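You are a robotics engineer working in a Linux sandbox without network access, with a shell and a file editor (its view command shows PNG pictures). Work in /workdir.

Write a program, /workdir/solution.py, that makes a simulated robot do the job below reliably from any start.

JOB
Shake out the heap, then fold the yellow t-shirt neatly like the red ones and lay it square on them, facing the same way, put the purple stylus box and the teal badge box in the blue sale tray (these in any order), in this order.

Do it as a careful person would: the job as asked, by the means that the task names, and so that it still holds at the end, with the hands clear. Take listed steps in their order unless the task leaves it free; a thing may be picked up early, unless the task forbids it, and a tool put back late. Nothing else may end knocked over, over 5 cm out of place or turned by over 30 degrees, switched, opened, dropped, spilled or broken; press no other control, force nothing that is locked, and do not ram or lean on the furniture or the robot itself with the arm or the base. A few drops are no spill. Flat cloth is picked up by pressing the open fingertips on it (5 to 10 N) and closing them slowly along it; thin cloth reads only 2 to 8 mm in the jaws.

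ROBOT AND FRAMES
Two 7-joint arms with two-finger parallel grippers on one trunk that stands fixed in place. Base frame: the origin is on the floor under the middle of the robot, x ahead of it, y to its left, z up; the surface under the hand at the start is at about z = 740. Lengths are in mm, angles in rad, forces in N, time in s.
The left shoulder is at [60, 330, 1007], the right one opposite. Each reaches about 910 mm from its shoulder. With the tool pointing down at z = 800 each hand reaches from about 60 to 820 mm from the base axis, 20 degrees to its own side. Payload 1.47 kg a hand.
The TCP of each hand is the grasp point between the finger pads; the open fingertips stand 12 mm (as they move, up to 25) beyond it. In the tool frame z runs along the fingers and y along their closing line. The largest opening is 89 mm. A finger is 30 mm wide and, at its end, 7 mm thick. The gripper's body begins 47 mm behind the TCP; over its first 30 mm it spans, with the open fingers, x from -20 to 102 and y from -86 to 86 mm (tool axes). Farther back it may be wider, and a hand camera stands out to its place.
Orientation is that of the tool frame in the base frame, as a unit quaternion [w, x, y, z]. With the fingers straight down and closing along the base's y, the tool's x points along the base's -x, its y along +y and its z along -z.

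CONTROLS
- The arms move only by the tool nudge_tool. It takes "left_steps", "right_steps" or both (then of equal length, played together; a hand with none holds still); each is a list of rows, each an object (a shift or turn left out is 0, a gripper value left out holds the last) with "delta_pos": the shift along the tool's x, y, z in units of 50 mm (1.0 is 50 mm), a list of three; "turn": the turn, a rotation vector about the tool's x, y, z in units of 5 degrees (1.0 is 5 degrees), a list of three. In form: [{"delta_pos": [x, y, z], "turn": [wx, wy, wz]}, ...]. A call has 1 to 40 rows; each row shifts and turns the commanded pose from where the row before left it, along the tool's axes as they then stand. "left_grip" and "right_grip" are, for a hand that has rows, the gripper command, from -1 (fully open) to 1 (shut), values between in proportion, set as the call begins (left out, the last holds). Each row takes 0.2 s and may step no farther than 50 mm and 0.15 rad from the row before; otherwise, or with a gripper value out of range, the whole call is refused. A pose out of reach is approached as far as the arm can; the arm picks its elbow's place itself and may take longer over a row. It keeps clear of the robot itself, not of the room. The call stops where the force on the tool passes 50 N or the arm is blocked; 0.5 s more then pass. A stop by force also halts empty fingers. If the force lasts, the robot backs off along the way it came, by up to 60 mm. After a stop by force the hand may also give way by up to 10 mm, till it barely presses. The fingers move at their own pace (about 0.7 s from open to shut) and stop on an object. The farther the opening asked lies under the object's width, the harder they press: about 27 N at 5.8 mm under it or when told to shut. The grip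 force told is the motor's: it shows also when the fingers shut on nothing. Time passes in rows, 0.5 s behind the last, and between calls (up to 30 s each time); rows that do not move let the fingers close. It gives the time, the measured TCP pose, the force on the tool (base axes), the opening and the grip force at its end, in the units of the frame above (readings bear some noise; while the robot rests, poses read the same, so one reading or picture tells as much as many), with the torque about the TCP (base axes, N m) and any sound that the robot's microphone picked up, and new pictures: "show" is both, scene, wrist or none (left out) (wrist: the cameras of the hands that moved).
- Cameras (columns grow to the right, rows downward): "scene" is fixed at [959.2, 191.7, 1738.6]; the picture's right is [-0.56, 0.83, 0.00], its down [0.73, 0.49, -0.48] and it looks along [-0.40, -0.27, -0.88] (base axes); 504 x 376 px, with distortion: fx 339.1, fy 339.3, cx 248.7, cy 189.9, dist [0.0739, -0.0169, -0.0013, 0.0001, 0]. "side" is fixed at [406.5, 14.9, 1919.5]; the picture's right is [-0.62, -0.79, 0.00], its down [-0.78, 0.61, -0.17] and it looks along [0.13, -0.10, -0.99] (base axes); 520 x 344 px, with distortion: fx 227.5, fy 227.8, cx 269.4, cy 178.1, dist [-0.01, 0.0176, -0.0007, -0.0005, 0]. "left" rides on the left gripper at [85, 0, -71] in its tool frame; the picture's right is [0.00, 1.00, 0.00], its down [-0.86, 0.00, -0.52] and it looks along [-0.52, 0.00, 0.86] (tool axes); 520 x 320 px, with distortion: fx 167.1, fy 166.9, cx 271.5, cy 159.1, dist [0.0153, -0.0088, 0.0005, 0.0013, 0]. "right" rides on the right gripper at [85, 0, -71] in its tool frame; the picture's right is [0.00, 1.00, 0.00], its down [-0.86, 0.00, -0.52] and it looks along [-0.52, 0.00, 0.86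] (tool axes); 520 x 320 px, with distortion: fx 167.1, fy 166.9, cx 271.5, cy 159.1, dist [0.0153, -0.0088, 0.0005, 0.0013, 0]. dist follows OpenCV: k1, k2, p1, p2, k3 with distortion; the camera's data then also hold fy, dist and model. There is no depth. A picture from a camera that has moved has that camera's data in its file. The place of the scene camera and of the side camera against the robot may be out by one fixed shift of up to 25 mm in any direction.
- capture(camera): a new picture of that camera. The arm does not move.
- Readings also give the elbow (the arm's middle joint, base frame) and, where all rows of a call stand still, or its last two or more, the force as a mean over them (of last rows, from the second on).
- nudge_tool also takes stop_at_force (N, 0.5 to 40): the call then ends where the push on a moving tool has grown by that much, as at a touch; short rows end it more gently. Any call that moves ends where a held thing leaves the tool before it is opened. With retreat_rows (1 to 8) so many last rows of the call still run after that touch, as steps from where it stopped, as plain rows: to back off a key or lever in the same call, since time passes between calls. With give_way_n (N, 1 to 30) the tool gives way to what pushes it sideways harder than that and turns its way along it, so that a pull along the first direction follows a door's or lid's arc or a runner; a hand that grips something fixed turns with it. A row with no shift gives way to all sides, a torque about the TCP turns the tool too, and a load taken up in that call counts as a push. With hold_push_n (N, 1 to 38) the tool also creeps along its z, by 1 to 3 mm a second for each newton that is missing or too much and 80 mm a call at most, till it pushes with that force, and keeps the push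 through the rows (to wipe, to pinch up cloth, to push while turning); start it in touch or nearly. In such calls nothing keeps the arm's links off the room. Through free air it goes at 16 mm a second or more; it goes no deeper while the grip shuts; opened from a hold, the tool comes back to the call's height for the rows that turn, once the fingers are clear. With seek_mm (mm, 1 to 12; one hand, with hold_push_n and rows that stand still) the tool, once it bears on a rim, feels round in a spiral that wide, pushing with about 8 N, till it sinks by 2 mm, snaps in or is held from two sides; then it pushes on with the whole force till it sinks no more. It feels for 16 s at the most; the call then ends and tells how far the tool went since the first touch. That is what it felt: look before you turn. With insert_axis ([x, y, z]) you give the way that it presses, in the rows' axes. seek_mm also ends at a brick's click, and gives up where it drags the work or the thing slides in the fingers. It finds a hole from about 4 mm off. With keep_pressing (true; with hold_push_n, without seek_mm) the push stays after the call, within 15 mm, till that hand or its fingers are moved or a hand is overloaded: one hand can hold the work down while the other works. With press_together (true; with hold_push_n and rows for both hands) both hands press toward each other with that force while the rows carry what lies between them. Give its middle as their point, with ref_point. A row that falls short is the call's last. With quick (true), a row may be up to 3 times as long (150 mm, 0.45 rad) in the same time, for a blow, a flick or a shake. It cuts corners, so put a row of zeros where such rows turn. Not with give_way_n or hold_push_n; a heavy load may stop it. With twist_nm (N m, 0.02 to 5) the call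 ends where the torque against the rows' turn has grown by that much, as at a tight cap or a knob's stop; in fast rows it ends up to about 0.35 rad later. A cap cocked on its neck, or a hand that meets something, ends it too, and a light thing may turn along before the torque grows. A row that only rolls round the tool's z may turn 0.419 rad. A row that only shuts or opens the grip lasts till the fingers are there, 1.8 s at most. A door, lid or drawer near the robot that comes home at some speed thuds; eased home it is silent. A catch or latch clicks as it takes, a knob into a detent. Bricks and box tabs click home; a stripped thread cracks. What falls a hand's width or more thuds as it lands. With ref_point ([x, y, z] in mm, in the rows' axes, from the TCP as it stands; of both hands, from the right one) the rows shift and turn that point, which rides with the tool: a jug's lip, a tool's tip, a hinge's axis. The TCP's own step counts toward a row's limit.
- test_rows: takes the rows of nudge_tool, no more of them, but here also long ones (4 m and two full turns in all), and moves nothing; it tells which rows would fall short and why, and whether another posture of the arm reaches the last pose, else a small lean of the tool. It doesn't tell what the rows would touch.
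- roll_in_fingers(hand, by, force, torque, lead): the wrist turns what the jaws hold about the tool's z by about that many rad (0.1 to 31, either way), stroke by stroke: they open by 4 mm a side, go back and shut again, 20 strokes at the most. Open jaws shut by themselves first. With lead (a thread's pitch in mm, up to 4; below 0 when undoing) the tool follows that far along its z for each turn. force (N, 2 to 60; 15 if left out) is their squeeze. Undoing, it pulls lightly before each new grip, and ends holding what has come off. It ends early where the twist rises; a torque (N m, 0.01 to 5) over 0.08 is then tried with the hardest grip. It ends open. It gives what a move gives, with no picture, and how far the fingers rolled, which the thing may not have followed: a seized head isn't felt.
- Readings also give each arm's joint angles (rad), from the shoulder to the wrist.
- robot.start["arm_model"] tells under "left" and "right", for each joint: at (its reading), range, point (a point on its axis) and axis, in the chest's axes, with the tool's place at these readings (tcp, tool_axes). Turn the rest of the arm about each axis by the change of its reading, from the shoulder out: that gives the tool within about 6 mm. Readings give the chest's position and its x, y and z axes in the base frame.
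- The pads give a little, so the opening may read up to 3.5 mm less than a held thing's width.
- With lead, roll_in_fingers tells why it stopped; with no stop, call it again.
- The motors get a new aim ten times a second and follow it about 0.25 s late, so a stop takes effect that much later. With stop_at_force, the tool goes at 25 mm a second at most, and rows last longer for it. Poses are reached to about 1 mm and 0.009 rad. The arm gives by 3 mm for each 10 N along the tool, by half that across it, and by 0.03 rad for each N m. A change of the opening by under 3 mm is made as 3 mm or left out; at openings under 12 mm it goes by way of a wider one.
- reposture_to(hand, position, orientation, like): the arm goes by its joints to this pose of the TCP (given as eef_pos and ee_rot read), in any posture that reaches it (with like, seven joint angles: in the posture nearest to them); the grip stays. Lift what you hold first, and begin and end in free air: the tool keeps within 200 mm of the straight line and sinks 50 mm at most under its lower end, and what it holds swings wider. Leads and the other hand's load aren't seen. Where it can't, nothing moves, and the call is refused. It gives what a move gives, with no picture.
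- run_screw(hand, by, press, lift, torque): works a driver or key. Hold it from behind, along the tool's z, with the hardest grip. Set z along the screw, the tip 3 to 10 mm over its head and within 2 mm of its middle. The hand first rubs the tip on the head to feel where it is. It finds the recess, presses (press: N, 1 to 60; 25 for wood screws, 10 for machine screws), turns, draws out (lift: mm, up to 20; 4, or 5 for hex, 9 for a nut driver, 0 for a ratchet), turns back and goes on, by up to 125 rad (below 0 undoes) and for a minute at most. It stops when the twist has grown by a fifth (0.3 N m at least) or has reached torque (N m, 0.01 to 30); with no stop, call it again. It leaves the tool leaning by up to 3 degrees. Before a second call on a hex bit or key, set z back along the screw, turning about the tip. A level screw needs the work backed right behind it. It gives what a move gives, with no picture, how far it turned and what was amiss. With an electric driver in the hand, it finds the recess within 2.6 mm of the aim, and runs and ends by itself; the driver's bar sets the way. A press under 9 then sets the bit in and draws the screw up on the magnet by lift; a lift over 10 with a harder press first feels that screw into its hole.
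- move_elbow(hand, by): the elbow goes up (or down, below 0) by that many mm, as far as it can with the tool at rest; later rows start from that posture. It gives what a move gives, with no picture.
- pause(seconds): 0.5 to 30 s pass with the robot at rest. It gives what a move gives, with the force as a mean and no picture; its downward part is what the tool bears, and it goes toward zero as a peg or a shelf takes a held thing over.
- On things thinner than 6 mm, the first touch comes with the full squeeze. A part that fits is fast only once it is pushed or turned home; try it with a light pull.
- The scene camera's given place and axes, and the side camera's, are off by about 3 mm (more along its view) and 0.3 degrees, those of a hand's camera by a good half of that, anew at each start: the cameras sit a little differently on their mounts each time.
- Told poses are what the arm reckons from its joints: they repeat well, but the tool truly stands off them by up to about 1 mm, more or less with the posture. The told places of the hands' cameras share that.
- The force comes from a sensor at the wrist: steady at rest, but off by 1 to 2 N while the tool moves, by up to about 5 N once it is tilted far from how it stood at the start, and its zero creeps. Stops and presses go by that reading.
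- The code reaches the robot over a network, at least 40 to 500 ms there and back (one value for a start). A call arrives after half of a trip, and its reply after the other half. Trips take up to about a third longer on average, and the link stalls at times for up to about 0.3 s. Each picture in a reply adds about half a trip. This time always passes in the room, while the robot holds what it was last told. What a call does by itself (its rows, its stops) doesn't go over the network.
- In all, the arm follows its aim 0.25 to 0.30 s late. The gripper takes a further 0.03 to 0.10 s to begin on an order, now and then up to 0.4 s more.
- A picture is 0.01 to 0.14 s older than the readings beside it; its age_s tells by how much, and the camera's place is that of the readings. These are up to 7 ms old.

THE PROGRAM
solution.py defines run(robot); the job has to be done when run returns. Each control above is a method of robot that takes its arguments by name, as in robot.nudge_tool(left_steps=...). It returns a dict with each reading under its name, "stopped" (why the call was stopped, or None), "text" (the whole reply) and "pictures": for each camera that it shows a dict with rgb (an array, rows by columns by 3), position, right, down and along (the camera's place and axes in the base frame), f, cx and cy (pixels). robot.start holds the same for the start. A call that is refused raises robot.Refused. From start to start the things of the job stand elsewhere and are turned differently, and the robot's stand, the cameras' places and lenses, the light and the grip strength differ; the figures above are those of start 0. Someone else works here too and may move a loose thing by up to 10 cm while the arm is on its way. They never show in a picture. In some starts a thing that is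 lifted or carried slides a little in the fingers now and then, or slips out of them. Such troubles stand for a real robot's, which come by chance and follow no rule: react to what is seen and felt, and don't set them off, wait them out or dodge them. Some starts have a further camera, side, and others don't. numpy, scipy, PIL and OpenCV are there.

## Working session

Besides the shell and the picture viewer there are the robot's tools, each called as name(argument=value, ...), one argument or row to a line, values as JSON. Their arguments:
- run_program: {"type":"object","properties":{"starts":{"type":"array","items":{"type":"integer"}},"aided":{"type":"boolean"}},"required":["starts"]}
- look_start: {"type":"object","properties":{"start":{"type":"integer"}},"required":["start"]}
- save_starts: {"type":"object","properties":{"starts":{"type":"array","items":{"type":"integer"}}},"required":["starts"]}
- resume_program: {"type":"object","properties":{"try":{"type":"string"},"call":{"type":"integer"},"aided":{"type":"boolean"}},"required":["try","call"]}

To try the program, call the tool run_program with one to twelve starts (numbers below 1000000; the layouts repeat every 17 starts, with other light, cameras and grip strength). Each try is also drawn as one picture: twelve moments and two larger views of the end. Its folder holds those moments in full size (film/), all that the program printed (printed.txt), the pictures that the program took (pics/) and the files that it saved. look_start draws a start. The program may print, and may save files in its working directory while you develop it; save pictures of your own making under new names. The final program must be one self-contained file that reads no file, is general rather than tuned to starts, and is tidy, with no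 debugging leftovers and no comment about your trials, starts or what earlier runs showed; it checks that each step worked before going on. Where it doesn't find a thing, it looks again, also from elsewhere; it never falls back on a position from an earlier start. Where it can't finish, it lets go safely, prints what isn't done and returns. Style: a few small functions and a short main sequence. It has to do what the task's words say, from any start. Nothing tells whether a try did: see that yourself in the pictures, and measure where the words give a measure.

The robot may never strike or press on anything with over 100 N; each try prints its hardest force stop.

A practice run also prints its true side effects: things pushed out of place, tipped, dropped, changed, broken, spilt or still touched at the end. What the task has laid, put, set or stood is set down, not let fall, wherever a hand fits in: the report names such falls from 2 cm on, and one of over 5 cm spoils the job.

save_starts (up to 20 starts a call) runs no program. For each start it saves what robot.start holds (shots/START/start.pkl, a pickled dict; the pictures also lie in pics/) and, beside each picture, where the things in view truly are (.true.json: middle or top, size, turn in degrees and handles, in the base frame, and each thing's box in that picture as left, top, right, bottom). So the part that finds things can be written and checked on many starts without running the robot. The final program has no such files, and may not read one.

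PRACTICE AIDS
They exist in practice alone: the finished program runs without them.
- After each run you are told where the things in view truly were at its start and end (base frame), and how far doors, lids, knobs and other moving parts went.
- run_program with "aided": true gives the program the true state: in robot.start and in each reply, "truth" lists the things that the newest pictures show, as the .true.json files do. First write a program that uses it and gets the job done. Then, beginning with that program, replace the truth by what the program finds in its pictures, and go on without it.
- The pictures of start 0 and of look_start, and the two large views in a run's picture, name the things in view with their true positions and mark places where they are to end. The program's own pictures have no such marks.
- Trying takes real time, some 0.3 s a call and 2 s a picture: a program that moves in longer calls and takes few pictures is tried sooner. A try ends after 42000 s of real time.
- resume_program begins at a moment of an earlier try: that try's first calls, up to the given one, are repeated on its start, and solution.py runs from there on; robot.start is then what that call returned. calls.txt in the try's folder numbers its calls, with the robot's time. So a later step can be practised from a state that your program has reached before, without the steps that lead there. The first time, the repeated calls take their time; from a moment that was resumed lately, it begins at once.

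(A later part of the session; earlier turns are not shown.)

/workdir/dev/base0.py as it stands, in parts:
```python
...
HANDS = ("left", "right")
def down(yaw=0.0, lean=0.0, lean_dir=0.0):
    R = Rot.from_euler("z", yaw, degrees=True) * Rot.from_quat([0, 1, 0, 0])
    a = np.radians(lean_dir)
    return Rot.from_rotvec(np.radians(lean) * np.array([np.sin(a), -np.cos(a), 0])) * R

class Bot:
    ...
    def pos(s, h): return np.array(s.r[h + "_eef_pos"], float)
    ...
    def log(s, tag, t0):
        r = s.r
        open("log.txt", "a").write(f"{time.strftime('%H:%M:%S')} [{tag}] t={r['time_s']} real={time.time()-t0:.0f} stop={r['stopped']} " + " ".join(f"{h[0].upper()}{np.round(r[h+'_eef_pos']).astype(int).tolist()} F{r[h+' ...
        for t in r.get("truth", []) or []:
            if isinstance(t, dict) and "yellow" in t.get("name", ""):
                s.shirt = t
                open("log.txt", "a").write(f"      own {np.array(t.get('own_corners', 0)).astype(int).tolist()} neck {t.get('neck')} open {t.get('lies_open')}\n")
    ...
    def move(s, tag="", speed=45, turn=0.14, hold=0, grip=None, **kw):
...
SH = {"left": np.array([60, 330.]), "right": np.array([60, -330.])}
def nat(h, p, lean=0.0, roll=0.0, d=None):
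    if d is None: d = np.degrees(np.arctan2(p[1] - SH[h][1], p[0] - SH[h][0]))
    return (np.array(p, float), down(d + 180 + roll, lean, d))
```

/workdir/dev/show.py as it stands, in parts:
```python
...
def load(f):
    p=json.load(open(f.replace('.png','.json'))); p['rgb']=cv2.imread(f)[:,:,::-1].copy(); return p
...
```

View /workdir/view/a.png

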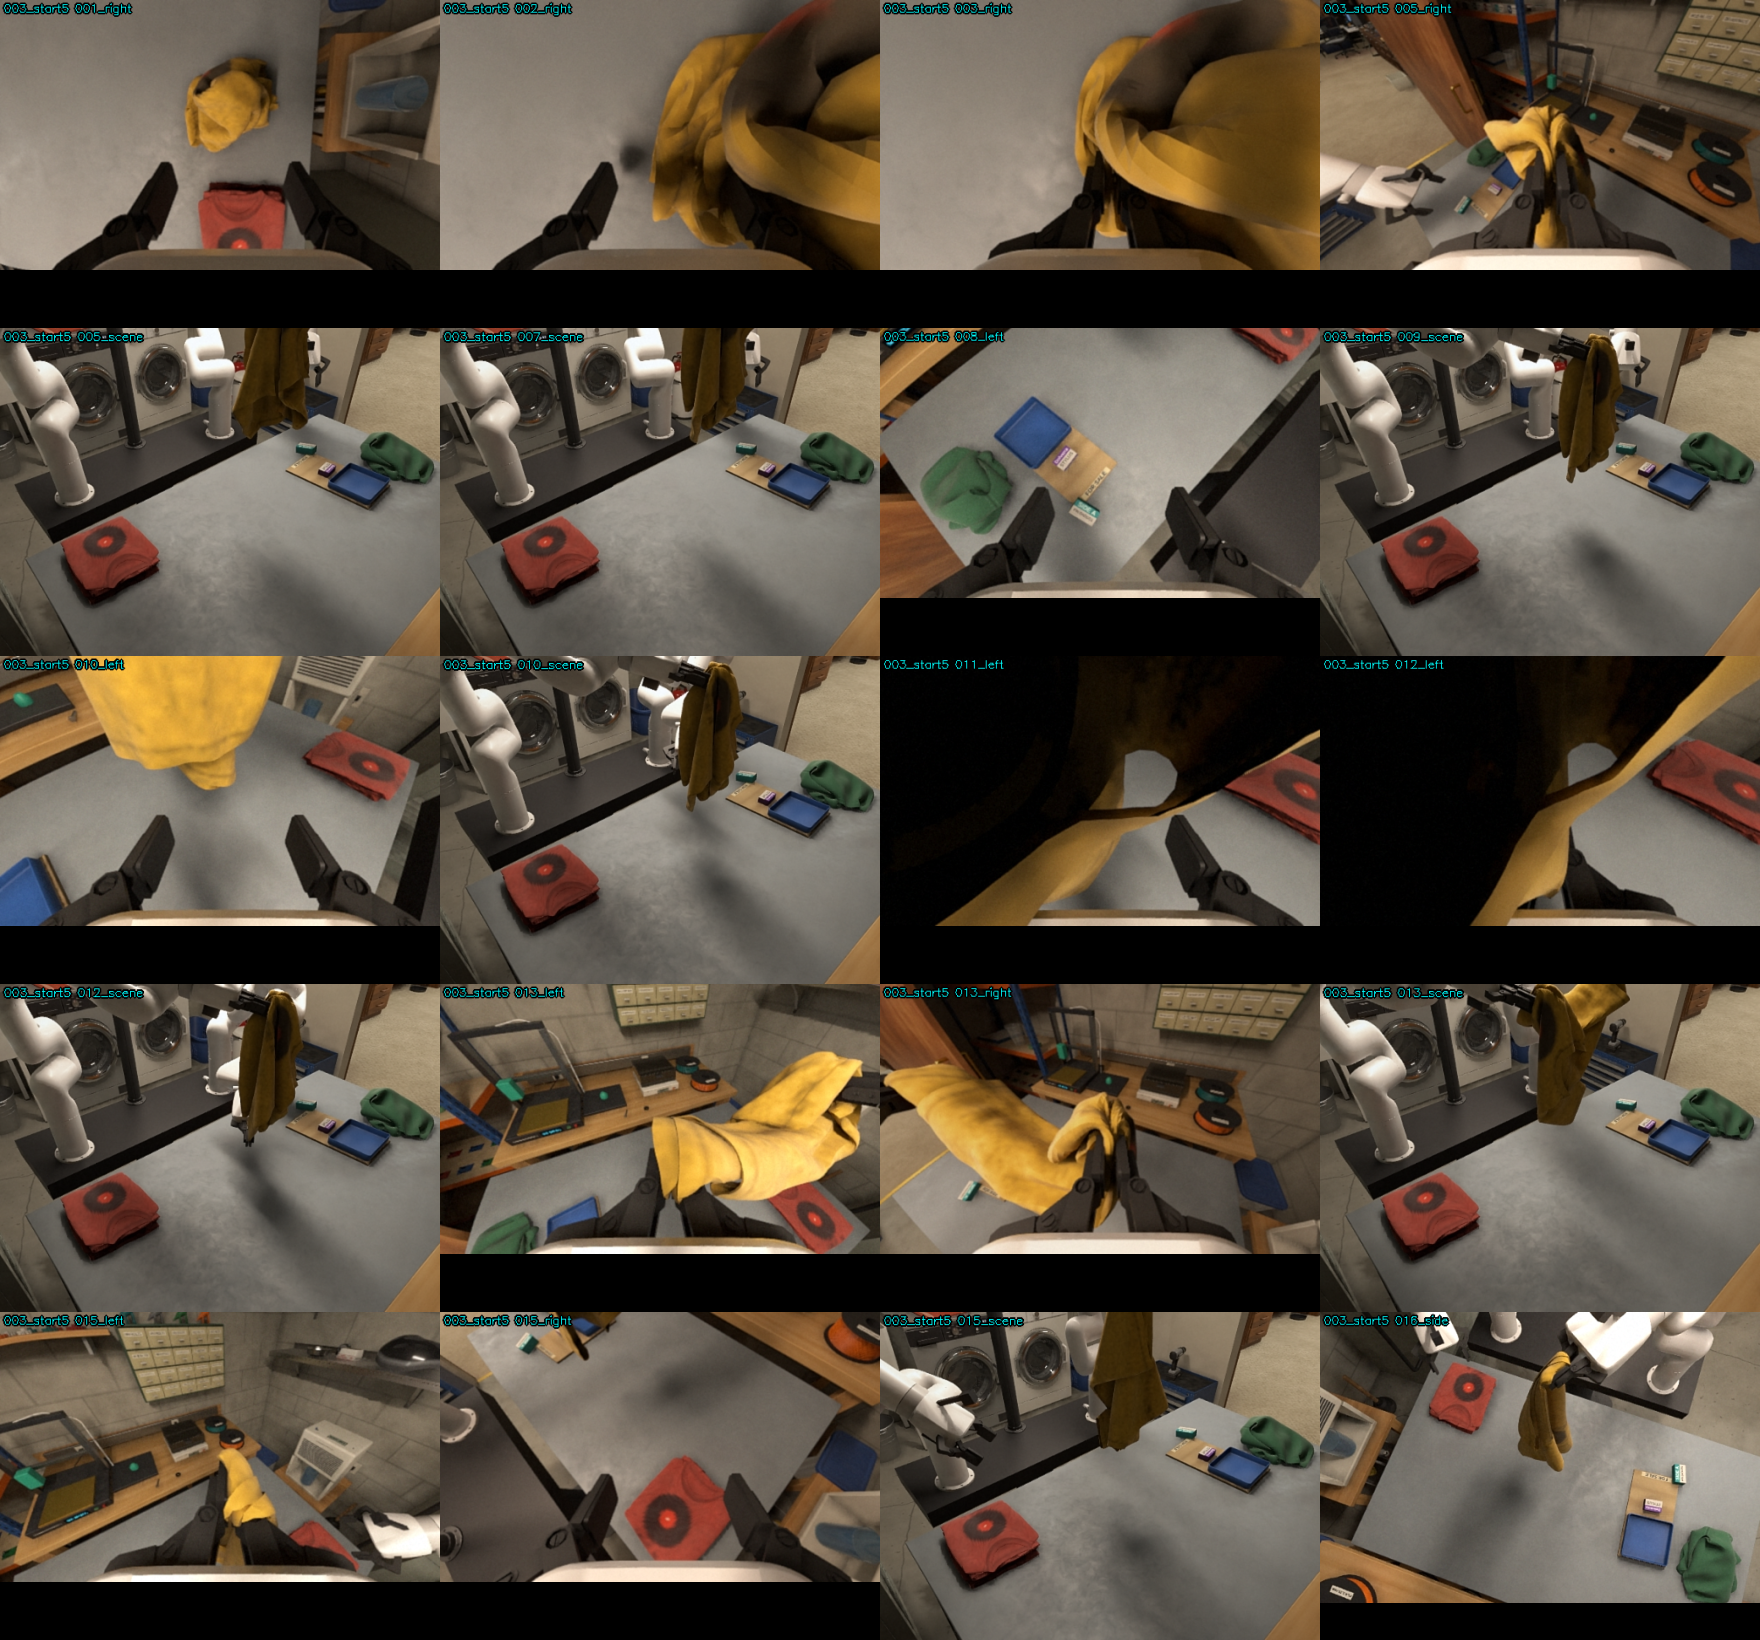

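View /workdir/view/a.png

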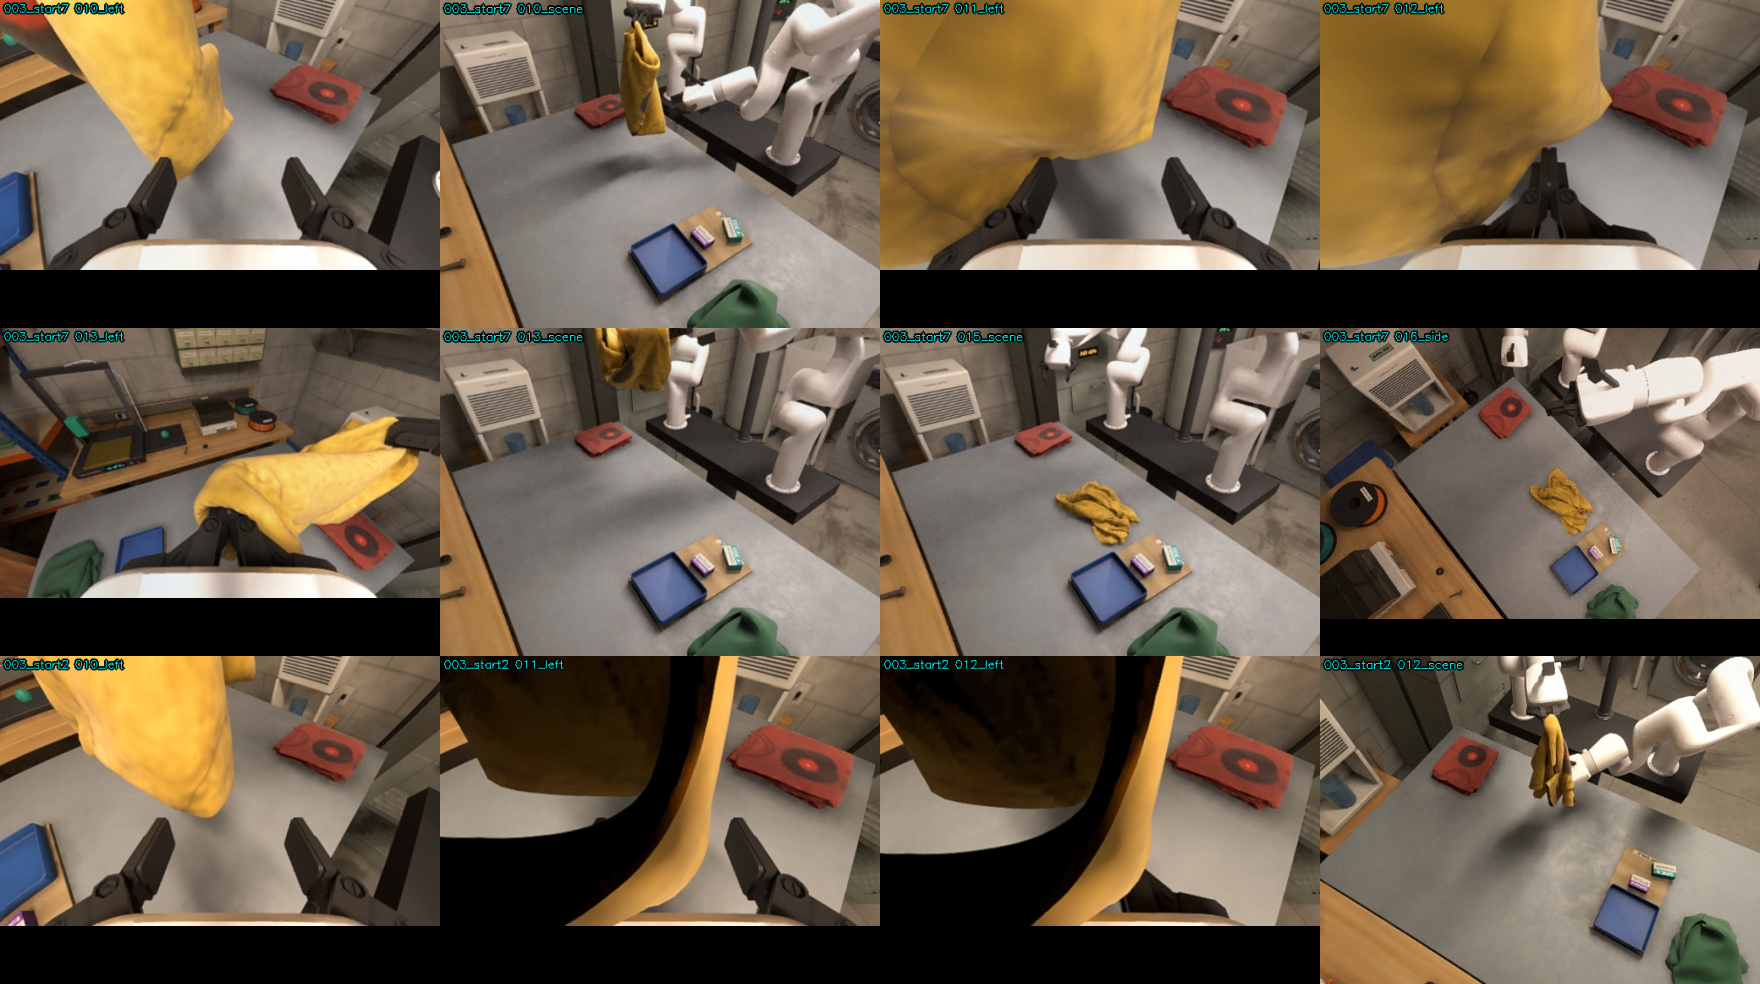

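```bash
cd /workdir && cat > dev/vis0.py <<'E'
X1, Y1, RES, NX, NY = 1000.0, 800.0, 2.0, 420, 800
def proj(p, P):
    d = np.asarray(P, float) - p["position"]
    z = d @ p["along"]; x = d @ p["right"] / z; y = d @ p["down"] / z
    k1, k2, p1, p2, k3 = p.get("dist", [0] * 5); r2 = np.minimum(x * x + y * y, 4)
    f = 1 + k1 * r2 + k2 * r2 ** 2 + k3 * r2 ** 3
    u = p["f"] * (x * f + 2 * p1 * x * y + p2 * (r2 + 2 * x * x)) + p["cx"]
    v = p.get("fy", p["f"]) * (y * f + p1 * (r2 + 2 * y * y) + 2 * p2 * x * y) + p["cy"]
    bad = (z <= 1) | (r2 >= 4)
    return np.stack([np.where(bad, -99, u), np.where(bad, -99, v)], -1)
GX, GY = np.meshgrid(X1 - RES * np.arange(NX), Y1 - RES * np.arange(NY), indexing="ij")
def ortho(p, z=744):
    uv = proj(p, np.stack([GX, GY, np.full_like(GX, z)], -1)).astype(np.float32)
    return cv2.remap(p["rgb"], uv[..., 0], uv[..., 1], cv2.INTER_LINEAR)
def yellow(im):
    r, g, b = im.astype(np.float32).transpose(2, 0, 1) + 1
    return (b < 0.47 * r) & (g > 0.55 * r) & (g < 0.95 * r) & (r > 40)
def silhouette(pics, yc):
    m = np.abs(GY - yc) < 330
    for p in pics:
        im = ortho(p); seen = im.sum(2) > 0
        m &= yellow(im) | ~seen | (im.max(2) < 60)
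    m &= np.any([yellow(ortho(p)) for p in pics], 0)
    m = cv2.morphologyEx(m.astype(np.uint8), cv2.MORPH_OPEN, np.ones((3, 3)))
    m = cv2.morphologyEx(m, cv2.MORPH_CLOSE, np.ones((7, 7)))
    c = max(cv2.findContours(m, cv2.RETR_EXTERNAL, cv2.CHAIN_APPROX_NONE)[0], key=cv2.contourArea)[:, 0]
    return np.stack([X1 - RES * c[:, 1], Y1 - RES * c[:, 0]], 1)
E
cat > dev/e3.py <<'E'
def note(*a): open("log.txt", "a").write("   # " + " ".join(str(np.round(x, 1).tolist()) if isinstance(x, (np.ndarray, float)) else str(x) for x in a) + "\n")
def unit(v): return v / np.linalg.norm(v)
def ang(v): return np.degrees(np.arctan2(v[1], v[0]))
def wrap(a, m=360): return (a + m / 2) % m - m / 2
def pose(h, p, yaw, lean=None):
    v = np.asarray(p[:2]) - SH[h]; r = np.linalg.norm(v)
    if lean is None:
        for lean in range(0, 90, 3):
            a = np.radians(lean)
            if np.hypot(r - 247 * np.sin(a) - 76 * np.cos(a), p[2] + 247 * np.cos(a) - 76 * np.sin(a) - 1007) < 600: break
    return np.array(p, float), down(yaw, lean, ang(v))
def look(b, yc):
    b.move("look", speed=120, turn=0.3, quick=True, hold=1, show="both", left=([450, yc + 170, 1150], down(180, 18)), right=([450, yc - 170, 1150], down(180, 18)))
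    return silhouette([b.r["pictures"][h] for h in HANDS], yc)
def tip(C, p, inset=22):
    near = C[np.linalg.norm(C - p, axis=1) < 60]
    u = unit(p - near.mean(0))
    return p - inset * u, ang(u)
def pinch(b, G, opening=60):
    top = {h: pose(h, [*g, 840], yaw) for h, (g, yaw) in G.items()}
    low = {}
    for h, (g, yaw) in G.items():
        R = pose(h, [*g, 765], yaw)[1]; z = R.apply([0, 0, 1])
        edge = 15 * abs(R.apply([1, 0, 0])[2]) + opening / 2 * abs(R.apply([0, 1, 0])[2])
        low[h] = (np.r_[g, 740 + 6 + edge] - 20 * z, R); top[h] = (low[h][0] + [0, 0, 80], R)
    b.move("over", speed=110, turn=0.3, quick=True, grip=1 - 2 * opening / 89, **top)
    b.move("down", speed=30, **low)
    b.move("press", hold=2, hold_push_n=6, **{h: (None, None) for h in G}, show="wrist")
    b.move("pinch", hold=2, hold_push_n=6, grip=1, **{h: (None, None) for h in G}, show="wrist")
def fling(b, A, B, C, yc):
    if A[1] < B[1]: A, B = B, A
    turn = wrap(90 - ang(A - B)); G = {}
    for h, p in zip(HANDS, (A, B)):
        g, u = tip(C, p); d = ang(g - SH[h])
        yaw = d + 180 + wrap(u - (d + 180 - turn / 2), 180) - turn / 2
        G[h] = (g, yaw)
    note("grasps", *[x for h in HANDS for x in G[h]], turn)
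    pinch(b, G)
    D = np.linalg.norm(G["left"][0] - G["right"][0]); S = {"left": 1, "right": -1}
    at = lambda h, x, z, lean=None: pose(h, [x, yc + S[h] * D / 2, z], G[h][1] + turn, lean)
    b.move("lift", speed=80, turn=0.25, quick=True, **{h: [pose(h, [*G[h][0], 900], G[h][1]), at(h, 560, 1180)] for h in HANDS})
    b.move("stretch", speed=10, stop_at_force=3, **{h: (b.pos(h) + [0, S[h] * 130, 0], None) for h in HANDS}, show="scene")
    D = np.linalg.norm(b.pos("left") - b.pos("right")) - 6
    b.move("shake", speed=149, turn=0.4, quick=True, **{h: [at(h, 450, 1200), at(h, 700, 1200), at(h, 500, 1200), at(h, 740, 1180)] for h in HANDS}, show="scene")
    b.move("lay", speed=70, turn=0.3, quick=True, **{h: [at(h, 700, 1000), at(h, 500, 840), at(h, 330, 785)] for h in HANDS}, show="scene")
    b.move("free", speed=25, grip=-0.3, **{h: [(None, None), (b.pos(h) + [-30, S[h] * 30, 50], None)] for h in HANDS})
    return np.array([330, yc + D / 2]), np.array([330, yc - D / 2])
def run(robot):
    b = Bot(robot)
    T = {t["name"]: t for t in robot.start["truth"]}
    y = T["yellow t-shirt"]; c = np.array(y["centre"]); yc = T["purple stylus box"]["centre"][1] - 385
    b.move("turn", speed=100, turn=0.4, quick=True, grip=-0.3,
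           right=[([450, -250, 1050], down(-90)), nat("right", [c[0]-60, c[1], 980], 20), nat("right", [c[0], c[1], 920], 20)],
           left=[([400, 300, 1050], down(90)), ([400, 450, 1050], down(180)), (None, None)], show="wrist")
    g = np.array([c[0], c[1], 840])
    b.move("above", right=nat("right", g, 20))
    b.move("close", right=(None, None), grip=1, hold=1)
    b.move("lift", speed=110, turn=0.3, quick=True, right=[pose("right", [g[0]-50, g[1]+50, 1150], 180), pose("right", [520, yc + 150, 1200], 200), pose("right", [520, yc + 150, 1090], 200), pose("right", [520, yc + 150, 1200], 200),
           pose("right", [520, yc + 130, 1050], 200), pose("right", [520, yc - 50, 860], 200), pose("right", [520, yc - 190, 800], 200)], show="scene")
    b.move("free", speed=30, grip=-1, right=[(None, None), (b.pos("right") + [0, -40, 80], None)])
    C = look(b, yc)
    i, j = np.unravel_index(np.linalg.norm(C[:, None] - C, axis=2).argmax(), (len(C),) * 2)
    A, B = fling(b, C[i], C[j], C, yc)
    C = look(b, yc)
    apex = C[C[:, 0].argmax()]; end = C[np.linalg.norm(C - (A + [-20, 40]), axis=1).argmin()]
    fling(b, apex, end, C, yc)
    look(b, yc)
E
cat dev/base0.py dev/vis0.py dev/e3.py > solution.py; cat > dev/fake.py <<'E'
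"""Dry run: kinematics only, pictures replayed from a folder."""
import sys, json, glob, pickle, numpy as np, cv2
sys.path.insert(0,'/workdir/dev'); import kin
from scipy.spatial.transform import Rotation as Rot
class Fake:
    class Refused(Exception): pass
    def __init__(s,start):
        s.start=pickle.load(open(f'/workdir/shots/{start}/start.pkl','rb')); T={}
        for c in s.start['pictures']:
            for t in json.load(open(f'/workdir/shots/{start}/pics/000_{c}.true.json'))['things']: T[t['name']]=t
        s.start['truth']=list(T.values()); s.r=dict(s.start); s.q={h:s.r[h+'_joint angles'] for h in('left','right')}; s.n=0
    def nudge_tool(s,**k):
        s.n+=1; r=dict(s.r); N=0
        for h in('left','right'):
            rows=k.get(h+'_steps')
            if not rows: continue
            assert len(rows)<=40; N=len(rows)
            p=np.array(r[h+'_eef_pos']); w,x,y,z=r[h+'_ee_rot']; R=Rot.from_quat([x,y,z,w]); worst=0
            for row in rows[:4 if k.get('stop_at_force') else 40]:
                d=50*np.array(row['delta_pos']); t=np.radians(5*np.array(row['turn'])); m=3 if k.get('quick') else 1
                assert np.linalg.norm(d)<=50*m+1e-6 and np.linalg.norm(t)<=0.15*m+1e-6,(s.n,d,t)
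                p=p+R.apply(d); R=R*Rot.from_rotvec(t)
                s.q[h],e=kin.ik(h,p,R.as_matrix(),s.q[h])
                if e>max(worst,2): worst=e; at=p
            if worst: print('call',s.n,h,'short by',round(worst),at.round(),np.round(s.q[h],2))
            x,y,z,w=R.as_quat(); r[h+'_eef_pos']=p.tolist(); r[h+'_ee_rot']=[w,x,y,z]
            if h+'_grip' in k: r[h+'_width']=max(4,44.5*(1-k[h+'_grip']))
        r['time_s']=round(r['time_s']+0.2*N+0.7,1); s.r=r; return r
    def capture(s,camera): return s.r
E
cat > dev/t.py <<'E'
import sys,os; sys.path.insert(0,'/workdir/dev'); sys.path.insert(0,'/workdir'); os.chdir('/tmp')
import solution as S, numpy as np
from fake import Fake
for st in (3,6):
    it=iter([[[520,-190],[500,0],[520,160],[560,0]],[[320,200],[320,-200],[640,-80],[500,120]],[[0,0]]])
    def sil(p,yc):
        P=np.array(next(it),float)+[0,yc]; return np.vstack([np.linspace(a,b,30) for a,b in zip(P,np.roll(P,-1,0))])
    S.silhouette=sil
    f=Fake(st); S.run(f); print(f.r['time_s'])
E
python3 dev/t.py
```

```text
50.8
call 1 left short by 126 [ 400.  450. 1050.] [-3.05 -1.9   0.36  1.86  0.12  3.11  3.05]
call 6 left short by 100 [ 417.  347. 1083.] [-3.02 -1.66 -0.21  1.87 -2.15  2.96  1.18]
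call 7 left short by 71 [521. 108. 846.] [-3.05 -2.02 -0.51  1.47 -2.36  2.66 -0.56]
call 8 left short by 98 [521. 108. 766.] [-3.05 -2.02 -0.67  1.24 -2.35  2.49 -0.61]
call 9 left short by 98 [521. 108. 766.] [-3.05 -2.02 -0.67  1.24 -2.35  2.49 -0.61]
call 10 left short by 98 [521. 108. 766.] [-3.05 -2.02 -0.67  1.24 -2.35  2.49 -0.61]
call 11 left short by 76 [521. 108. 833.] [-3.02 -1.42 -0.25  1.23 -2.41  2.69 -0.71]
call 14 left short by 175 [330. 160. 785.] [-3.05 -2.02 -0.92  1.94 -1.59  2.83  0.49]
call 15 left short by 175 [330. 160. 785.] [-3.05 -2.02 -0.69  2.24 -1.09  2.91  0.99]
call 16 left short by 118 [325. 182. 888.] [-3.05 -1.65 -0.23  1.86 -2.08  2.93  1.22]
call 17 left short by 136 [335. 154. 846.] [-3.05 -2.02 -0.67  2.01 -1.42  2.91  1.26]
call 18 left short by 180 [335. 154. 766.] [-3.05 -2.02 -1.    1.85 -1.69  2.77  1.07]
call 19 left short by 180 [335. 154. 766.] [-3.05 -2.02 -1.    1.85 -1.69  2.77  1.07]
call 20 left short by 180 [335. 154. 766.] [-3.05 -2.02 -1.    1.85 -1.69  2.77  1.07]
call 21 left short by 144 [335. 154. 833.] [-3.05 -1.41 -0.21  1.21 -2.47  2.76 -0.95]
call 24 left short by 198 [330. 198. 785.] [-3.05 -2.02 -0.84  1.98 -1.44  2.92  0.46]
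call 25 left short by 198 [330. 198. 785.] [-3.05 -2.02 -0.56  2.32 -0.8   2.96  1.07]
call 26 left short by 129 [325. 213. 888.] [-3.05 -1.65 -0.23  1.86 -2.09  2.93  1.22]
50.8
```

```bash
cd /workdir && python3 - <<'E'
import pickle,sys,numpy as np
sys.path.insert(0,'dev'); import kin
from base0 import *
for s in range(17):
    d=pickle.load(open(f'shots/{s}/start.pkl','rb')); print(s,d['left_joint angles'],d['right_joint angles'],d['left_ee_rot'],d['right_ee_rot'])
for h,y in(('left',330),('right',-330)):
    q,e=kin.ik(h,np.array([450,y,1050.]),down(180).as_matrix(),[0,-0.2,0,1.5,0,1.4,0]); print(h,q.round(2),e,kin.fk(h,q)[2].round())
E
```

```text
0 [0.66, -0.241, -0.003, 1.972, 0.0, 1.41, -2.485] [1.342, -0.684, -0.714, 2.016, -0.429, 1.669, -2.436] [0.0, 0.0, 1.0, 0.0] [0.0, 0.0, 1.0, 0.0]
1 [1.11, -0.649, -0.593, 2.059, -0.347, 1.639, -2.552] [1.45, -0.358, -0.892, 2.119, -0.29, 1.265, -2.459] [0.001, 0.001, 1.0, 0.0] [0.0, 0.001, 1.0, 0.0]
2 [1.461, -0.611, -0.873, 2.168, -0.463, 1.415, -2.374] [0.995, -0.33, -0.319, 2.056, -0.103, 1.401, -2.433] [0.0, -0.001, 1.0, 0.001] [0.0, 0.0, 1.0, 0.0]
3 [0.578, -0.11, -0.059, 1.918, -0.007, 1.333, -2.621] [1.356, -0.632, -0.789, 2.159, -0.436, 1.47, -2.419] [0.0, 0.0, 1.0, 0.0] [0.001, 0.0, 1.0, 0.0]
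4 [0.684, -0.248, -0.246, 2.173, -0.065, 1.211, -2.676] [1.419, -0.524, -0.819, 2.054, -0.377, 1.47, -2.429] [0.0, 0.001, 1.0, 0.0] [0.0, 0.0, 1.0, 0.0]
5 [1.168, -0.702, -0.679, 2.231, -0.419, 1.499, -2.492] [0.934, -0.311, -0.26, 2.018, -0.08, 1.424, -2.445] [0.0, 0.0, 1.0, 0.0] [0.001, 0.0, 1.0, 0.0]
6 [-0.752, -0.257, -0.054, 2.187, -0.014, 1.21, 2.342] [1.037, -0.382, -0.361, 2.018, -0.131, 1.484, -2.429] [0.0, 0.0, 1.0, 0.0] [0.0, 0.001, 1.0, 0.001]
7 [1.363, -0.632, -0.747, 2.032, -0.414, 1.599, -2.433] [0.66, -0.188, 0.028, 2.004, 0.005, 1.325, -2.456] [0.0, 0.0, 1.0, 0.0] [0.0, 0.0, 1.0, 0.0]
8 [0.67, -0.342, -0.267, 2.133, -0.091, 1.34, -2.704] [1.456, -0.316, -0.867, 2.004, -0.244, 1.353, -2.475] [0.0, 0.0, 1.0, 0.0] [0.0, 0.0, 1.0, 0.0]
9 [1.271, -0.565, -1.019, 2.133, -0.485, 1.36, -2.702] [1.517, -0.339, -0.904, 1.965, -0.271, 1.398, -2.452] [-0.001, 0.001, 1.0, 0.0] [0.001, 0.0, 1.0, 0.0]
10 [0.674, -0.332, -0.271, 2.171, -0.091, 1.292, -2.698] [1.51, -0.368, -0.902, 2.005, -0.293, 1.377, -2.442] [0.0, 0.0, 1.0, 0.0] [0.001, 0.0, 1.0, 0.0]
11 [0.86, -0.26, -0.185, 1.902, -0.049, 1.496, -2.456] [1.276, -0.464, -1.054, 2.115, -0.417, 1.293, -2.751] [0.0, 0.0, 1.0, 0.0] [0.0, 0.0, 1.0, 0.0]
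12 [1.482, -0.651, -0.82, 2.039, -0.461, 1.581, -2.372] [0.538, -0.101, -0.017, 1.937, -0.002, 1.306, -2.621] [0.0, -0.001, 1.0, 0.001] [0.0, 0.0, 1.0, 0.0]
13 [-0.48, -0.293, -0.415, 2.016, -0.119, 1.398, 2.283] [0.665, -0.12, 0.063, 1.861, 0.007, 1.401, -2.417] [0.001, 0.0, 1.0, 0.0] [0.0, -0.001, 1.0, 0.0]
14 [0.829, -0.567, -0.433, 2.073, -0.227, 1.592, -2.69] [0.651, -0.131, 0.068, 1.836, 0.007, 1.435, -2.426] [0.0, 0.0, 1.0, 0.0] [0.001, -0.001, 1.0, 0.0]
15 [0.73, -0.368, -0.539, 2.145, -0.192, 1.321, -2.873] [0.668, -0.112, 0.065, 1.909, 0.007, 1.344, -2.407] [0.0, 0.0, 1.0, 0.0] [0.0, 0.002, 1.0, 0.0]
16 [1.346, -0.696, -0.712, 2.023, -0.442, 1.676, -2.426] [0.745, -0.227, -0.07, 1.948, -0.016, 1.421, -2.463] [0.001, -0.001, 1.0, 0.003] [0.0, 0.0, 1.0, 0.0]
left [ 0.   -0.3  -0.    2.11 -0.    1.33 -0.  ] 0.003789176680117601 [[  60.  330. 1007.]
 [  60.  330. 1007.]
 [ -27.  330. 1287.]
 [  23.  330. 1302.]
 [ 374.  330. 1297.]
 [ 374.  330. 1297.]
 [ 450.  330. 1200.]]
right [-0.   -0.3   0.    2.11 -0.    1.33 -0.  ] 0.0038468001673151475 [[  60. -330. 1007.]
 [  60. -330. 1007.]
 [ -27. -330. 1287.]
 [  23. -330. 1302.]
 [ 374. -330. 1297.]
 [ 374. -330. 1297.]
 [ 450. -330. 1200.]]
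```

```bash
cd /workdir && python3 - <<'E'
s=open('dev/e3.py').read()
a=s.index('    b.move("turn"'); e=s.index('    g = np.array([c[0], c[1], 840])')
s=s[:a]+'''    for h in HANDS:
        t0 = time.time()
        b.r = robot.reposture_to(hand=h, position=[450, SH[h][1], 1050], orientation=[0, 1, 0, 0], like=[0, -0.3, 0, 2.11, 0, 1.33, 0]); b.log("posture", t0)
    b.move("turn", speed=100, turn=0.4, quick=True, grip=-0.3,
           right=[nat("right", [c[0]-60, c[1], 980], 20), nat("right", [c[0], c[1], 920], 20)], show="wrist")
'''+s[e:]
open('dev/e3.py','w').write(s)
s=open('dev/fake.py').read()
s+='''    def reposture_to(s,hand,position,orientation,like):
        w,x,y,z=orientation; s.q[hand],e=kin.ik(hand,np.array(position,float),Rot.from_quat([x,y,z,w]).as_matrix(),like); assert e<1
        s.r=dict(s.r); s.r[hand+'_eef_pos']=position; s.r[hand+'_ee_rot']=orientation; return s.r
'''
s=s.replace("s.q[h],e=kin.ik(h,p,R.as_matrix(),s.q[h])","s.q[h],e=kin.ik(h,p,R.as_matrix(),np.array(s.q[h])*[1,1,.8,1,.9,1,1])")
open('dev/fake.py','w').write(s)
E
cat dev/base0.py dev/vis0.py dev/e3.py > solution.py; python3 dev/t.py
```

```text
49.4
49.8
```

run_program(
  starts=[1,3],
  aided=true,
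)

```text
start 1: the program ran to its end; ended at 76 s after 28 calls; force stops 0; side effects: none; picture: runs/004_start1/film.png
truly, at the start (base frame, mm): yellow t-shirt middle [751.0, -399.0, 775.0], its own corners (two of the hem, then the upper outer ends) [[671.0, -405.0, 742.0], [744.0, -377.0, 741.0], [780.0, -494.0, 741.0], [682.0, -334.0, 743.0]], the middle of its top edge [850.0, -439.0, 742.0], 17% lying open; purple stylus box middle [565.0, 405.0, 761.0], turned -87.0 degrees; sale tray top [685.0, 405.0, 753.0], turned -90.0 degrees; teal badge box middle [307.0, 415.0, 754.0], turned 68.0 degrees; folded red t-shirt middle [395.0, -360.0, 771.0], turned -88.0 degrees; folded red t-shirt middle [405.0, -367.0, 750.0], turned -91.0 degrees
truly, at the end (base frame, mm): yellow t-shirt middle [440.0, 32.0, 747.0], its own corners (two of the hem, then the upper outer ends) [[706.0, 169.0, 746.0], [637.0, -175.0, 742.0], [345.0, -181.0, 760.0], [397.0, 128.0, 769.0]], the middle of its top edge [354.0, 101.0, 751.0], 69% lying open; purple stylus box middle [565.0, 405.0, 761.0], turned -87.0 degrees; sale tray top [685.0, 405.0, 753.0], turned -90.0 degrees; teal badge box middle [307.0, 415.0, 754.0], turned 68.0 degrees; folded red t-shirt middle [395.0, -360.0, 771.0], turned -88.0 degrees

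start 3: the program ran to its end; ended at 87 s after 28 calls; force stops 0; side effects: none; picture: runs/004_start3/film.png
truly, at the start (base frame, mm): yellow t-shirt middle [673.0, -539.0, 775.0], its own corners (two of the hem, then the upper outer ends) [[593.0, -546.0, 742.0], [665.0, -517.0, 741.0], [704.0, -634.0, 741.0], [603.0, -475.0, 743.0]], the middle of its top edge [773.0, -577.0, 742.0], 17% lying open; purple stylus box middle [510.0, 259.0, 761.0], turned -81.0 degrees; sale tray top [629.0, 272.0, 753.0], turned -84.0 degrees; teal badge box middle [394.0, 303.0, 763.0], turned 65.0 degrees; sale board middle [550.0, 264.0, 744.0], turned -84.0 degrees; blue sale tray middle [629.0, 272.0, 763.0], turned -84.0 degrees; folded red t-shirt middle [357.0, -535.0, 771.0], turned -94.0 degrees; folded red t-shirt middle [366.0, -548.0, 750.0], turned -97.0 degrees
truly, at the end (base frame, mm): yellow t-shirt middle [447.0, -77.0, 750.0], its own corners (two of the hem, then the upper outer ends) [[668.0, -237.0, 749.0], [646.0, -85.0, 741.0], [347.0, -33.0, 741.0], [317.0, -212.0, 748.0]], the middle of its top edge [251.0, -10.0, 762.0], 49% lying open; purple stylus box middle [510.0, 259.0, 761.0], turned -81.0 degrees; sale tray top [629.0, 272.0, 753.0], turned -84.0 degrees; teal badge box middle [394.0, 303.0, 763.0], turned 65.0 degrees
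```

```bash
cd /workdir; tail -30 /tmp/cpu.log | awk 'NR%6==0'; cat > dev/lg.sh <<'E'
#!/bin/bash
for d in "$@"; do echo "== $d"; cut -c1-230 $d/log.txt | sed -e 's/^[0-9:]* //' -e 's/stop=None //' -e 's/, /,/g' -e 's/\.0,/,/g' | awk '!(/^ *own/ && $0==prev){print} /^ *own/{prev=$0}'; tail -5 $d/printed.txt; done
E
chmod +x dev/lg.sh; dev/lg.sh runs/004*
```

```text
10:58:43 cpu 6228 0 2188 867709 122 0 66 1514 0 0 0.00 0.00 0.00 2/134 1675
11:01:43 cpu 6282 0 2267 903508 122 0 67 1601 0 0 0.00 0.00 0.00 2/134 1699
11:04:43 cpu 6332 0 2343 939339 122 0 68 1654 0 0 0.00 0.00 0.00 2/134 1723
11:07:43 cpu 6409 0 2420 975143 123 0 71 1704 0 0 0.01 0.01 0.00 2/131 1759
11:10:43 cpu 6465 0 2489 1011026 123 0 73 1705 0 0 0.00 0.00 0.00 2/127 1794
== runs/004_start1
[posture] t=3.7 real=15 L[450,330,1050] F[-0.1,0.1,0.1] w89.0 R[436,-155,1014] F[-0.2,-0.2,0.1] w89.0
     own [[671,-405,742],[744,-377,741],[780,-494,741],[682,-334,743]] neck [850,-439,742.0] open 0.17
[posture] t=7.5 real=19 L[450,330,1050] F[-0.2,0,-0.2] w89.0 R[450,-330,1050] F[-0.1,0,-0.1] w89.0
[turn] t=9.9 real=12 L[450,330,1050] F[0.1,0.1,-0.1] w89.0 R[751,-399,920] F[1.6,0.8,-0.9] w57.9
[above] t=11.8 real=47 L[450,330,1050] F[-0.1,-0.1,0.1] w89.0 R[751,-398,840] F[1.6,0.8,0.0] w57.9
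     own [[671,-405,742],[744,-378,741],[780,-494,741],[682,-334,743]] neck [850,-439,742.0] open 0.17
[close] t=14.5 real=91 L[450,330,1050] F[-0.1,0.1,0.1] w89.0 R[751,-399,840] F[1.8,0.5,-0.2] w4.8
     own [[671,-405,742],[744,-377,741],[780,-494,741],[682,-334,743]] neck [850,-438,742.0] open 0.17
[lift] t=19.7 real=159 L[450,330,1050] F[0,0.1,-0.1] w89.0 R[520,-170,799] F[0.3,0,0.4] w4.5
     own [[538,27,742],[453,-67,751],[596,94,745],[470,-31,741]] neck [457,73,754.0] open 0.28
[free] t=21.9 real=60 L[450,330,1050] F[-0.1,0.1,0.1] w89.0 R[520,-210,879] F[0,0.1,-0.2] w89.0
     own [[537,29,742],[453,-66,751],[596,96,744],[469,-30,741]] neck [456,77,753.0] open 0.3
[look] t=23.6 real=10 L[450,190,1150] F[0.7,0.2,-0.6] w89.0 R[449,-149,1150] F[1.9,0.6,-0.6] w89.0
  # grasps [401.5,54.4] 134.7 [551.7,-173.8] 304.0 -34.2
[over] t=26.4 real=10 L[402,54,846] F[0,0.1,0.1] w60.2 R[553,-175,846] F[0.2,-0.1,0.1] w59.5
[down] t=27.6 real=20 L[401,54,766] F[-0.1,0,0.0] w60.2 R[552,-173,767] F[-0.2,-0.6,1.8] w60.2
     own [[537,29,742],[453,-66,752],[596,96,744],[469,-30,741]] neck [455,76,752.0] open 0.3
[press] t=28.9 real=45 L[402,53,764] F[-0.7,0.2,5.3] w60.5 R[552,-173,766] F[0,-0.9,5.7] w60.2
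     own [[537,29,742],[453,-66,752],[596,96,744],[469,-30,741]] neck [456,76,752.0] open 0.3
[pinch] t=35.1 real=409 L[403,53,768] F[0.4,-0.1,5.6] w6.7 R[552,-172,770] F[-0.3,0.3,5.3] w9.3
     own [[542,29,742],[456,-62,754],[605,87,746],[473,-28,741]] neck [441,75,752.0] open 0.27
[lift] t=38.1 real=188 L[559,153,1176] F[0.1,-0.1,-0.2] w6.4 R[558,-115,1176] F[0.8,0.5,-0.9] w9.0
     own [[593,-44,979],[546,12,1080],[631,-110,952],[564,147,1074]] neck [586,131,1069.0] open 0.14
[stretch] t=40.3 real=114 stop=stopped in row 4 (left hand): the force on the tool changed by as much as was asked; the commanded pose now lies on the row's line,as far along as the tool got L[559,182,1177] F[0.1,-2.3
     own [[592,-58,984],[580,-3,1101],[610,-115,946],[576,159,1074]] neck [589,134,1080.0] open 0.12
[shake] t=42.5 real=114 L[737,178,1185] F[0.7,-1.2,0.3] w6.4 R[737,-139,1186] F[2.8,2.4,-0.2] w8.3
     own [[873,-101,1034],[783,-10,1103],[950,-88,1065],[773,161,1092]] neck [789,132,1099.0] open 0.24
[lay] t=45.2 real=129 L[333,181,780] F[-0.2,-2.2,-0.1] w6.4 R[333,-141,781] F[0.5,1.9,1.6] w8.3
     own [[525,-86,742],[404,-15,749],[575,-96,745],[410,182,756]] neck [414,142,750.0] open 0.35
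[free] t=48.0 real=66 L[304,212,830] F[0.2,0,-0.1] w57.3 R[304,-171,830] F[0.3,-0.2,0.0] w57.6
     own [[528,-87,742],[405,-15,748],[579,-96,743],[411,172,757]] neck [413,133,748.0] open 0.37
[look] t=50.2 real=11 L[451,190,1150] F[0.6,0,-0.6] w57.3 R[450,-152,1151] F[1.6,0.3,-0.4] w57.6
  # grasps [324.8,161.7] 132.2 [554.3,-90.5] 171.0 -44.4
[over] t=52.9 real=13 L[322,163,846] F[0.1,-0.1,-0.1] w60.5 R[554,-90,847] F[0,-0.2,0.0] w60.5
[down] t=55.0 real=44 L[325,162,766] F[0,-0.1,0.1] w60.5 R[555,-90,765] F[0.4,-0.5,0.2] w60.5
     own [[529,-87,741],[405,-15,748],[579,-96,741],[411,172,757]] neck [413,133,748.0] open 0.37
[press] t=56.8 real=68 L[325,162,761] F[-2.1,1.7,7.1] w60.8 R[556,-90,764] F[-0.2,-0.7,7.4] w59.5
     own [[529,-86,742],[405,-15,748],[581,-96,742],[411,172,757]] neck [413,133,748.0] open 0.37
[pinch] t=63.0 real=246 L[326,162,765] F[-1.7,1.1,7.2] w6.4 R[556,-90,768] F[0,0.1,6.2] w3.8
     own [[526,-85,744],[408,-16,748],[583,-96,755],[406,166,761]] neck [414,121,748.0] open 0.33
[lift] t=65.4 real=82 L[560,189,1179] F[0.2,0,-0.6] w6.1 R[562,-150,1177] F[0.7,0.6,-0.5] w3.8
     own [[639,108,771],[470,-111,814],[578,-174,1164],[612,135,1108]] neck [586,102,1144.0] open 0.15
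[stretch] t=67.1 real=58 stop=stopped in row 3 (right hand): the force on the tool changed by as much as was asked; the commanded pose now lies on the row's line,as far along as the tool got L[559,206,1178] F[0.1,-2.3
     own [[581,132,760],[551,-155,812],[578,-191,1165],[597,142,1102]] neck [578,107,1152.0] open 0.13
[shake] t=69.3 real=73 L[738,203,1185] F[1.2,-1.7,0.2] w6.1 R[738,-164,1185] F[2.3,2.6,0.7] w3.8
     own [[754,103,774],[650,-72,815],[760,-186,1179],[795,142,1113]] neck [765,106,1172.0] open 0.16
[lay] t=72.0 real=84 L[333,200,779] F[-0.4,-1,0.0] w6.1 R[332,-164,780] F[0.2,1.6,0.2] w3.8
     own [[706,169,746],[637,-175,742],[348,-188,766],[395,133,772]] neck [352,102,757.0] open 0.67
[free] t=74.0 real=42 L[303,230,829] F[-0.1,-0.2,-0.3] w57.9 R[303,-194,830] F[0,-0.1,0.1] w58.2
     own [[706,169,746],[637,-175,742],[345,-181,760],[397,128,769]] neck [354,101,751.0] open 0.69
[look] t=76.2 real=10 L[452,192,1150] F[0.6,-0.1,-0.7] w57.9 R[451,-151,1150] F[1.8,0.8,-0.5] w58.2
== runs/004_start3
[posture] t=4.0 real=12 L[450,330,1050] F[-0.1,-0.1,0.1] w88.8 R[406,-223,1054] F[-0.1,0.2,0.2] w88.8
     own [[593,-546,742],[665,-517,741],[704,-634,741],[603,-475,743]] neck [773,-577,742.0] open 0.17
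[posture] t=7.9 real=12 L[450,330,1050] F[0.3,0.1,0.1] w88.8 R[450,-330,1050] F[-0.2,0,0.1] w88.8
[turn] t=9.9 real=9 L[450,330,1050] F[0.3,0.1,0.2] w88.8 R[673,-537,917] F[-0.4,-0.1,-2.5] w57.9
[above] t=11.7 real=29 L[450,330,1050] F[0.3,-0.1,0.3] w88.8 R[673,-541,842] F[-0.5,-0.1,-1.7] w57.9
     own [[593,-546,742],[665,-517,741],[703,-634,741],[603,-475,743]] neck [773,-577,742.0] open 0.17
[close] t=14.7 real=105 L[450,330,1050] F[0.2,0.1,0.2] w88.8 R[673,-541,843] F[-0.5,-0.4,-1.6] w4.8
     own [[593,-546,742],[665,-517,741],[703,-634,741],[603,-475,743]] neck [773,-577,742.0] open 0.18
[lift] t=19.0 real=120 L[450,330,1050] F[-0.1,-0.1,0.1] w88.8 R[521,-315,799] F[0.1,0.5,0.4] w4.5
     own [[549,-97,742],[457,-204,764],[575,-70,741],[475,-202,741]] neck [554,-60,758.0] open 0.24
[free] t=21.6 real=80 L[450,330,1050] F[-0.1,0.1,0.5] w88.8 R[520,-356,880] F[-0.1,0.2,0.1] w88.8
     own [[549,-95,742],[456,-201,764],[575,-70,741],[474,-200,741]] neck [554,-58,757.0] open 0.25
[look] t=24.3 real=25 L[450,45,1150] F[0,0.3,0.4] w88.8 R[451,-294,1149] F[0,-0.3,-1.3] w88.8
  # grasps [503.3,-65.4] 103.9 [548.3,-314.7] 105.0 -10.9
[over] t=27.9 real=13 L[503,-66,848] F[0.2,0,-0.1] w60.0 R[548,-314,847] F[0.1,-0.1,0.2] w60.0
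[down] t=29.5 real=22 L[504,-66,767] F[0.6,-0.6,4.1] w60.3 R[550,-315,767] F[-0.4,-0.3,4.6] w60.3
     own [[549,-96,741],[457,-201,765],[574,-70,741],[474,-201,741]] neck [550,-58,752.0] open 0.26
[press] t=31.1 real=62 L[504,-66,767] F[-0.6,0.3,5.5] w60.3 R[549,-315,766] F[-1.3,0.2,6.2] w60.9
     own [[549,-96,741],[457,-201,765],[574,-70,741],[474,-201,741]] neck [550,-58,751.0] open 0.26
[pinch] t=34.6 real=194 L[504,-66,771] F[-0.1,-1.1,6.0] w7.2 R[550,-315,772] F[-1.2,0.8,7.1] w10.8
     own [[546,-97,741],[469,-201,765],[554,-70,741],[480,-201,741]] neck [523,-62,748.0] open 0.21
[lift] t=38.0 real=264 L[560,-3,1174] F[-0.1,-0.1,0.4] w7.2 R[559,-251,1177] F[0,-0.2,-0.5] w10.5
     own [[592,-203,956],[540,-145,1056],[589,-33,1102],[563,-22,954]] neck [588,-8,1146.0] open 0.12
[stretch] t=40.2 real=130 stop=stopped in row 3 (left hand): the force on the tool changed by as much as was asked; the commanded pose now lies on the row's line,as far along as the tool got L[559,15,1174] F[0,-2.1,
     own [[587,-226,955],[561,-163,1053],[585,-13,1099],[551,-24,951]] neck [587,5,1146.0] open 0.12
[shake] t=42.9 real=157 L[738,13,1186] F[-0.4,-0.7,2.7] w6.9 R[737,-265,1184] F[-1,0.3,-1.7] w9.6
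     own [[913,-243,1048],[789,-171,1060],[793,-19,1131],[923,-56,1093]] neck [774,1,1173.0] open 0.25
[lay] t=46.1 real=153 L[335,12,779] F[0.4,-1.8,2.2] w6.9 R[333,-268,783] F[0.3,1.6,1.1] w9.3
     own [[531,-246,752],[432,-183,746],[385,-4,749],[524,-3,743]] neck [354,9,755.0] open 0.31
[free] t=49.4 real=104 L[306,43,830] F[0.1,-0.2,0.2] w58.5 R[303,-297,832] F[-0.1,-0.2,-0.1] w57.9
     own [[535,-246,751],[436,-180,746],[396,-6,750],[532,-5,743]] neck [372,0,762.0] open 0.35
[look] t=52.6 real=14 L[449,43,1150] F[0.1,-0.2,0.6] w58.5 R[448,-297,1150] F[-0.1,-0.4,-1.8] w57.9
  # grasps [335.5,19.2] 121.5 [518.4,-20.0] 207.0 -77.4
[over] t=56.1 real=11 L[336,19,846] F[0.2,0,-0.1] w58.5 R[518,-22,846] F[-0.1,0,0.0] w61.2
[down] t=59.1 real=63 L[336,19,766] F[0.1,0.1,0.1] w58.5 R[518,-19,766] F[-0.1,0,0.0] w57.9
     own [[535,-246,751],[436,-180,746],[395,-6,750],[531,-3,742]] neck [372,1,762.0] open 0.35
[press] t=60.7 real=59 L[337,18,763] F[-0.8,1,8.5] w59.1 R[519,-18,764] F[-0.7,-0.6,5.9] w58.8
     own [[535,-246,751],[437,-181,746],[396,-6,751],[533,-3,742]] neck [372,0,763.0] open 0.35
[pinch] t=67.6 real=280 L[338,18,767] F[1.6,-0.1,7.2] w7.2 R[518,-18,767] F[-1,-0.5,5.0] w5.1
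     own [[537,-246,751],[442,-174,746],[396,-7,754],[526,-13,746]] neck [369,3,768.0] open 0.31
[lift] t=71.5 real=152 L[562,-32,1174] F[0,-1.5,-0.4] w6.3 R[561,-220,1176] F[0.1,1.5,-0.5] w4.8
     own [[533,-268,792],[524,-153,780],[551,-104,1167],[569,-228,1156]] neck [544,-67,1177.0] open 0.08
[stretch] t=73.6 real=71 stop=stopped in row 3 (left hand): the force on the tool changed by as much as was asked; the commanded pose now lies on the row's line,as far along as the tool got L[560,-17,1175] F[0.2,-4.3,
     own [[535,-245,783],[529,-134,779],[547,-93,1166],[556,-226,1150]] neck [543,-52,1178.0] open 0.08
[shake] t=76.2 real=83 L[738,-21,1184] F[-1.1,-2.2,2.0] w6.0 R[738,-234,1184] F[-0.5,0.3,-1.3] w2.4
     own [[765,-292,807],[686,-154,743],[670,-83,1070],[747,-224,1159]] neck [714,-51,1181.0] open 0.12
[lay] t=79.5 real=106 L[337,-20,778] F[0.5,-3.1,2.3] w6.0 R[330,-232,780] F[-0.1,2.9,-0.2] w2.4
     own [[669,-237,749],[646,-86,741],[350,-36,741],[324,-224,753]] neck [310,-49,782.0] open 0.45
[free] t=82.7 real=94 L[307,10,827] F[-0.1,0.6,0.0] w57.6 R[301,-262,830] F[-0.3,-0.1,-0.2] w57.6
     own [[668,-237,749],[646,-85,741],[347,-33,741],[317,-212,748]] neck [251,-10,762.0] open 0.49
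[look] t=86.3 real=14 L[450,40,1151] F[0.1,0.1,0.3] w57.6 R[452,-293,1150] F[-0.2,-0.1,-1.8] w57.6
```

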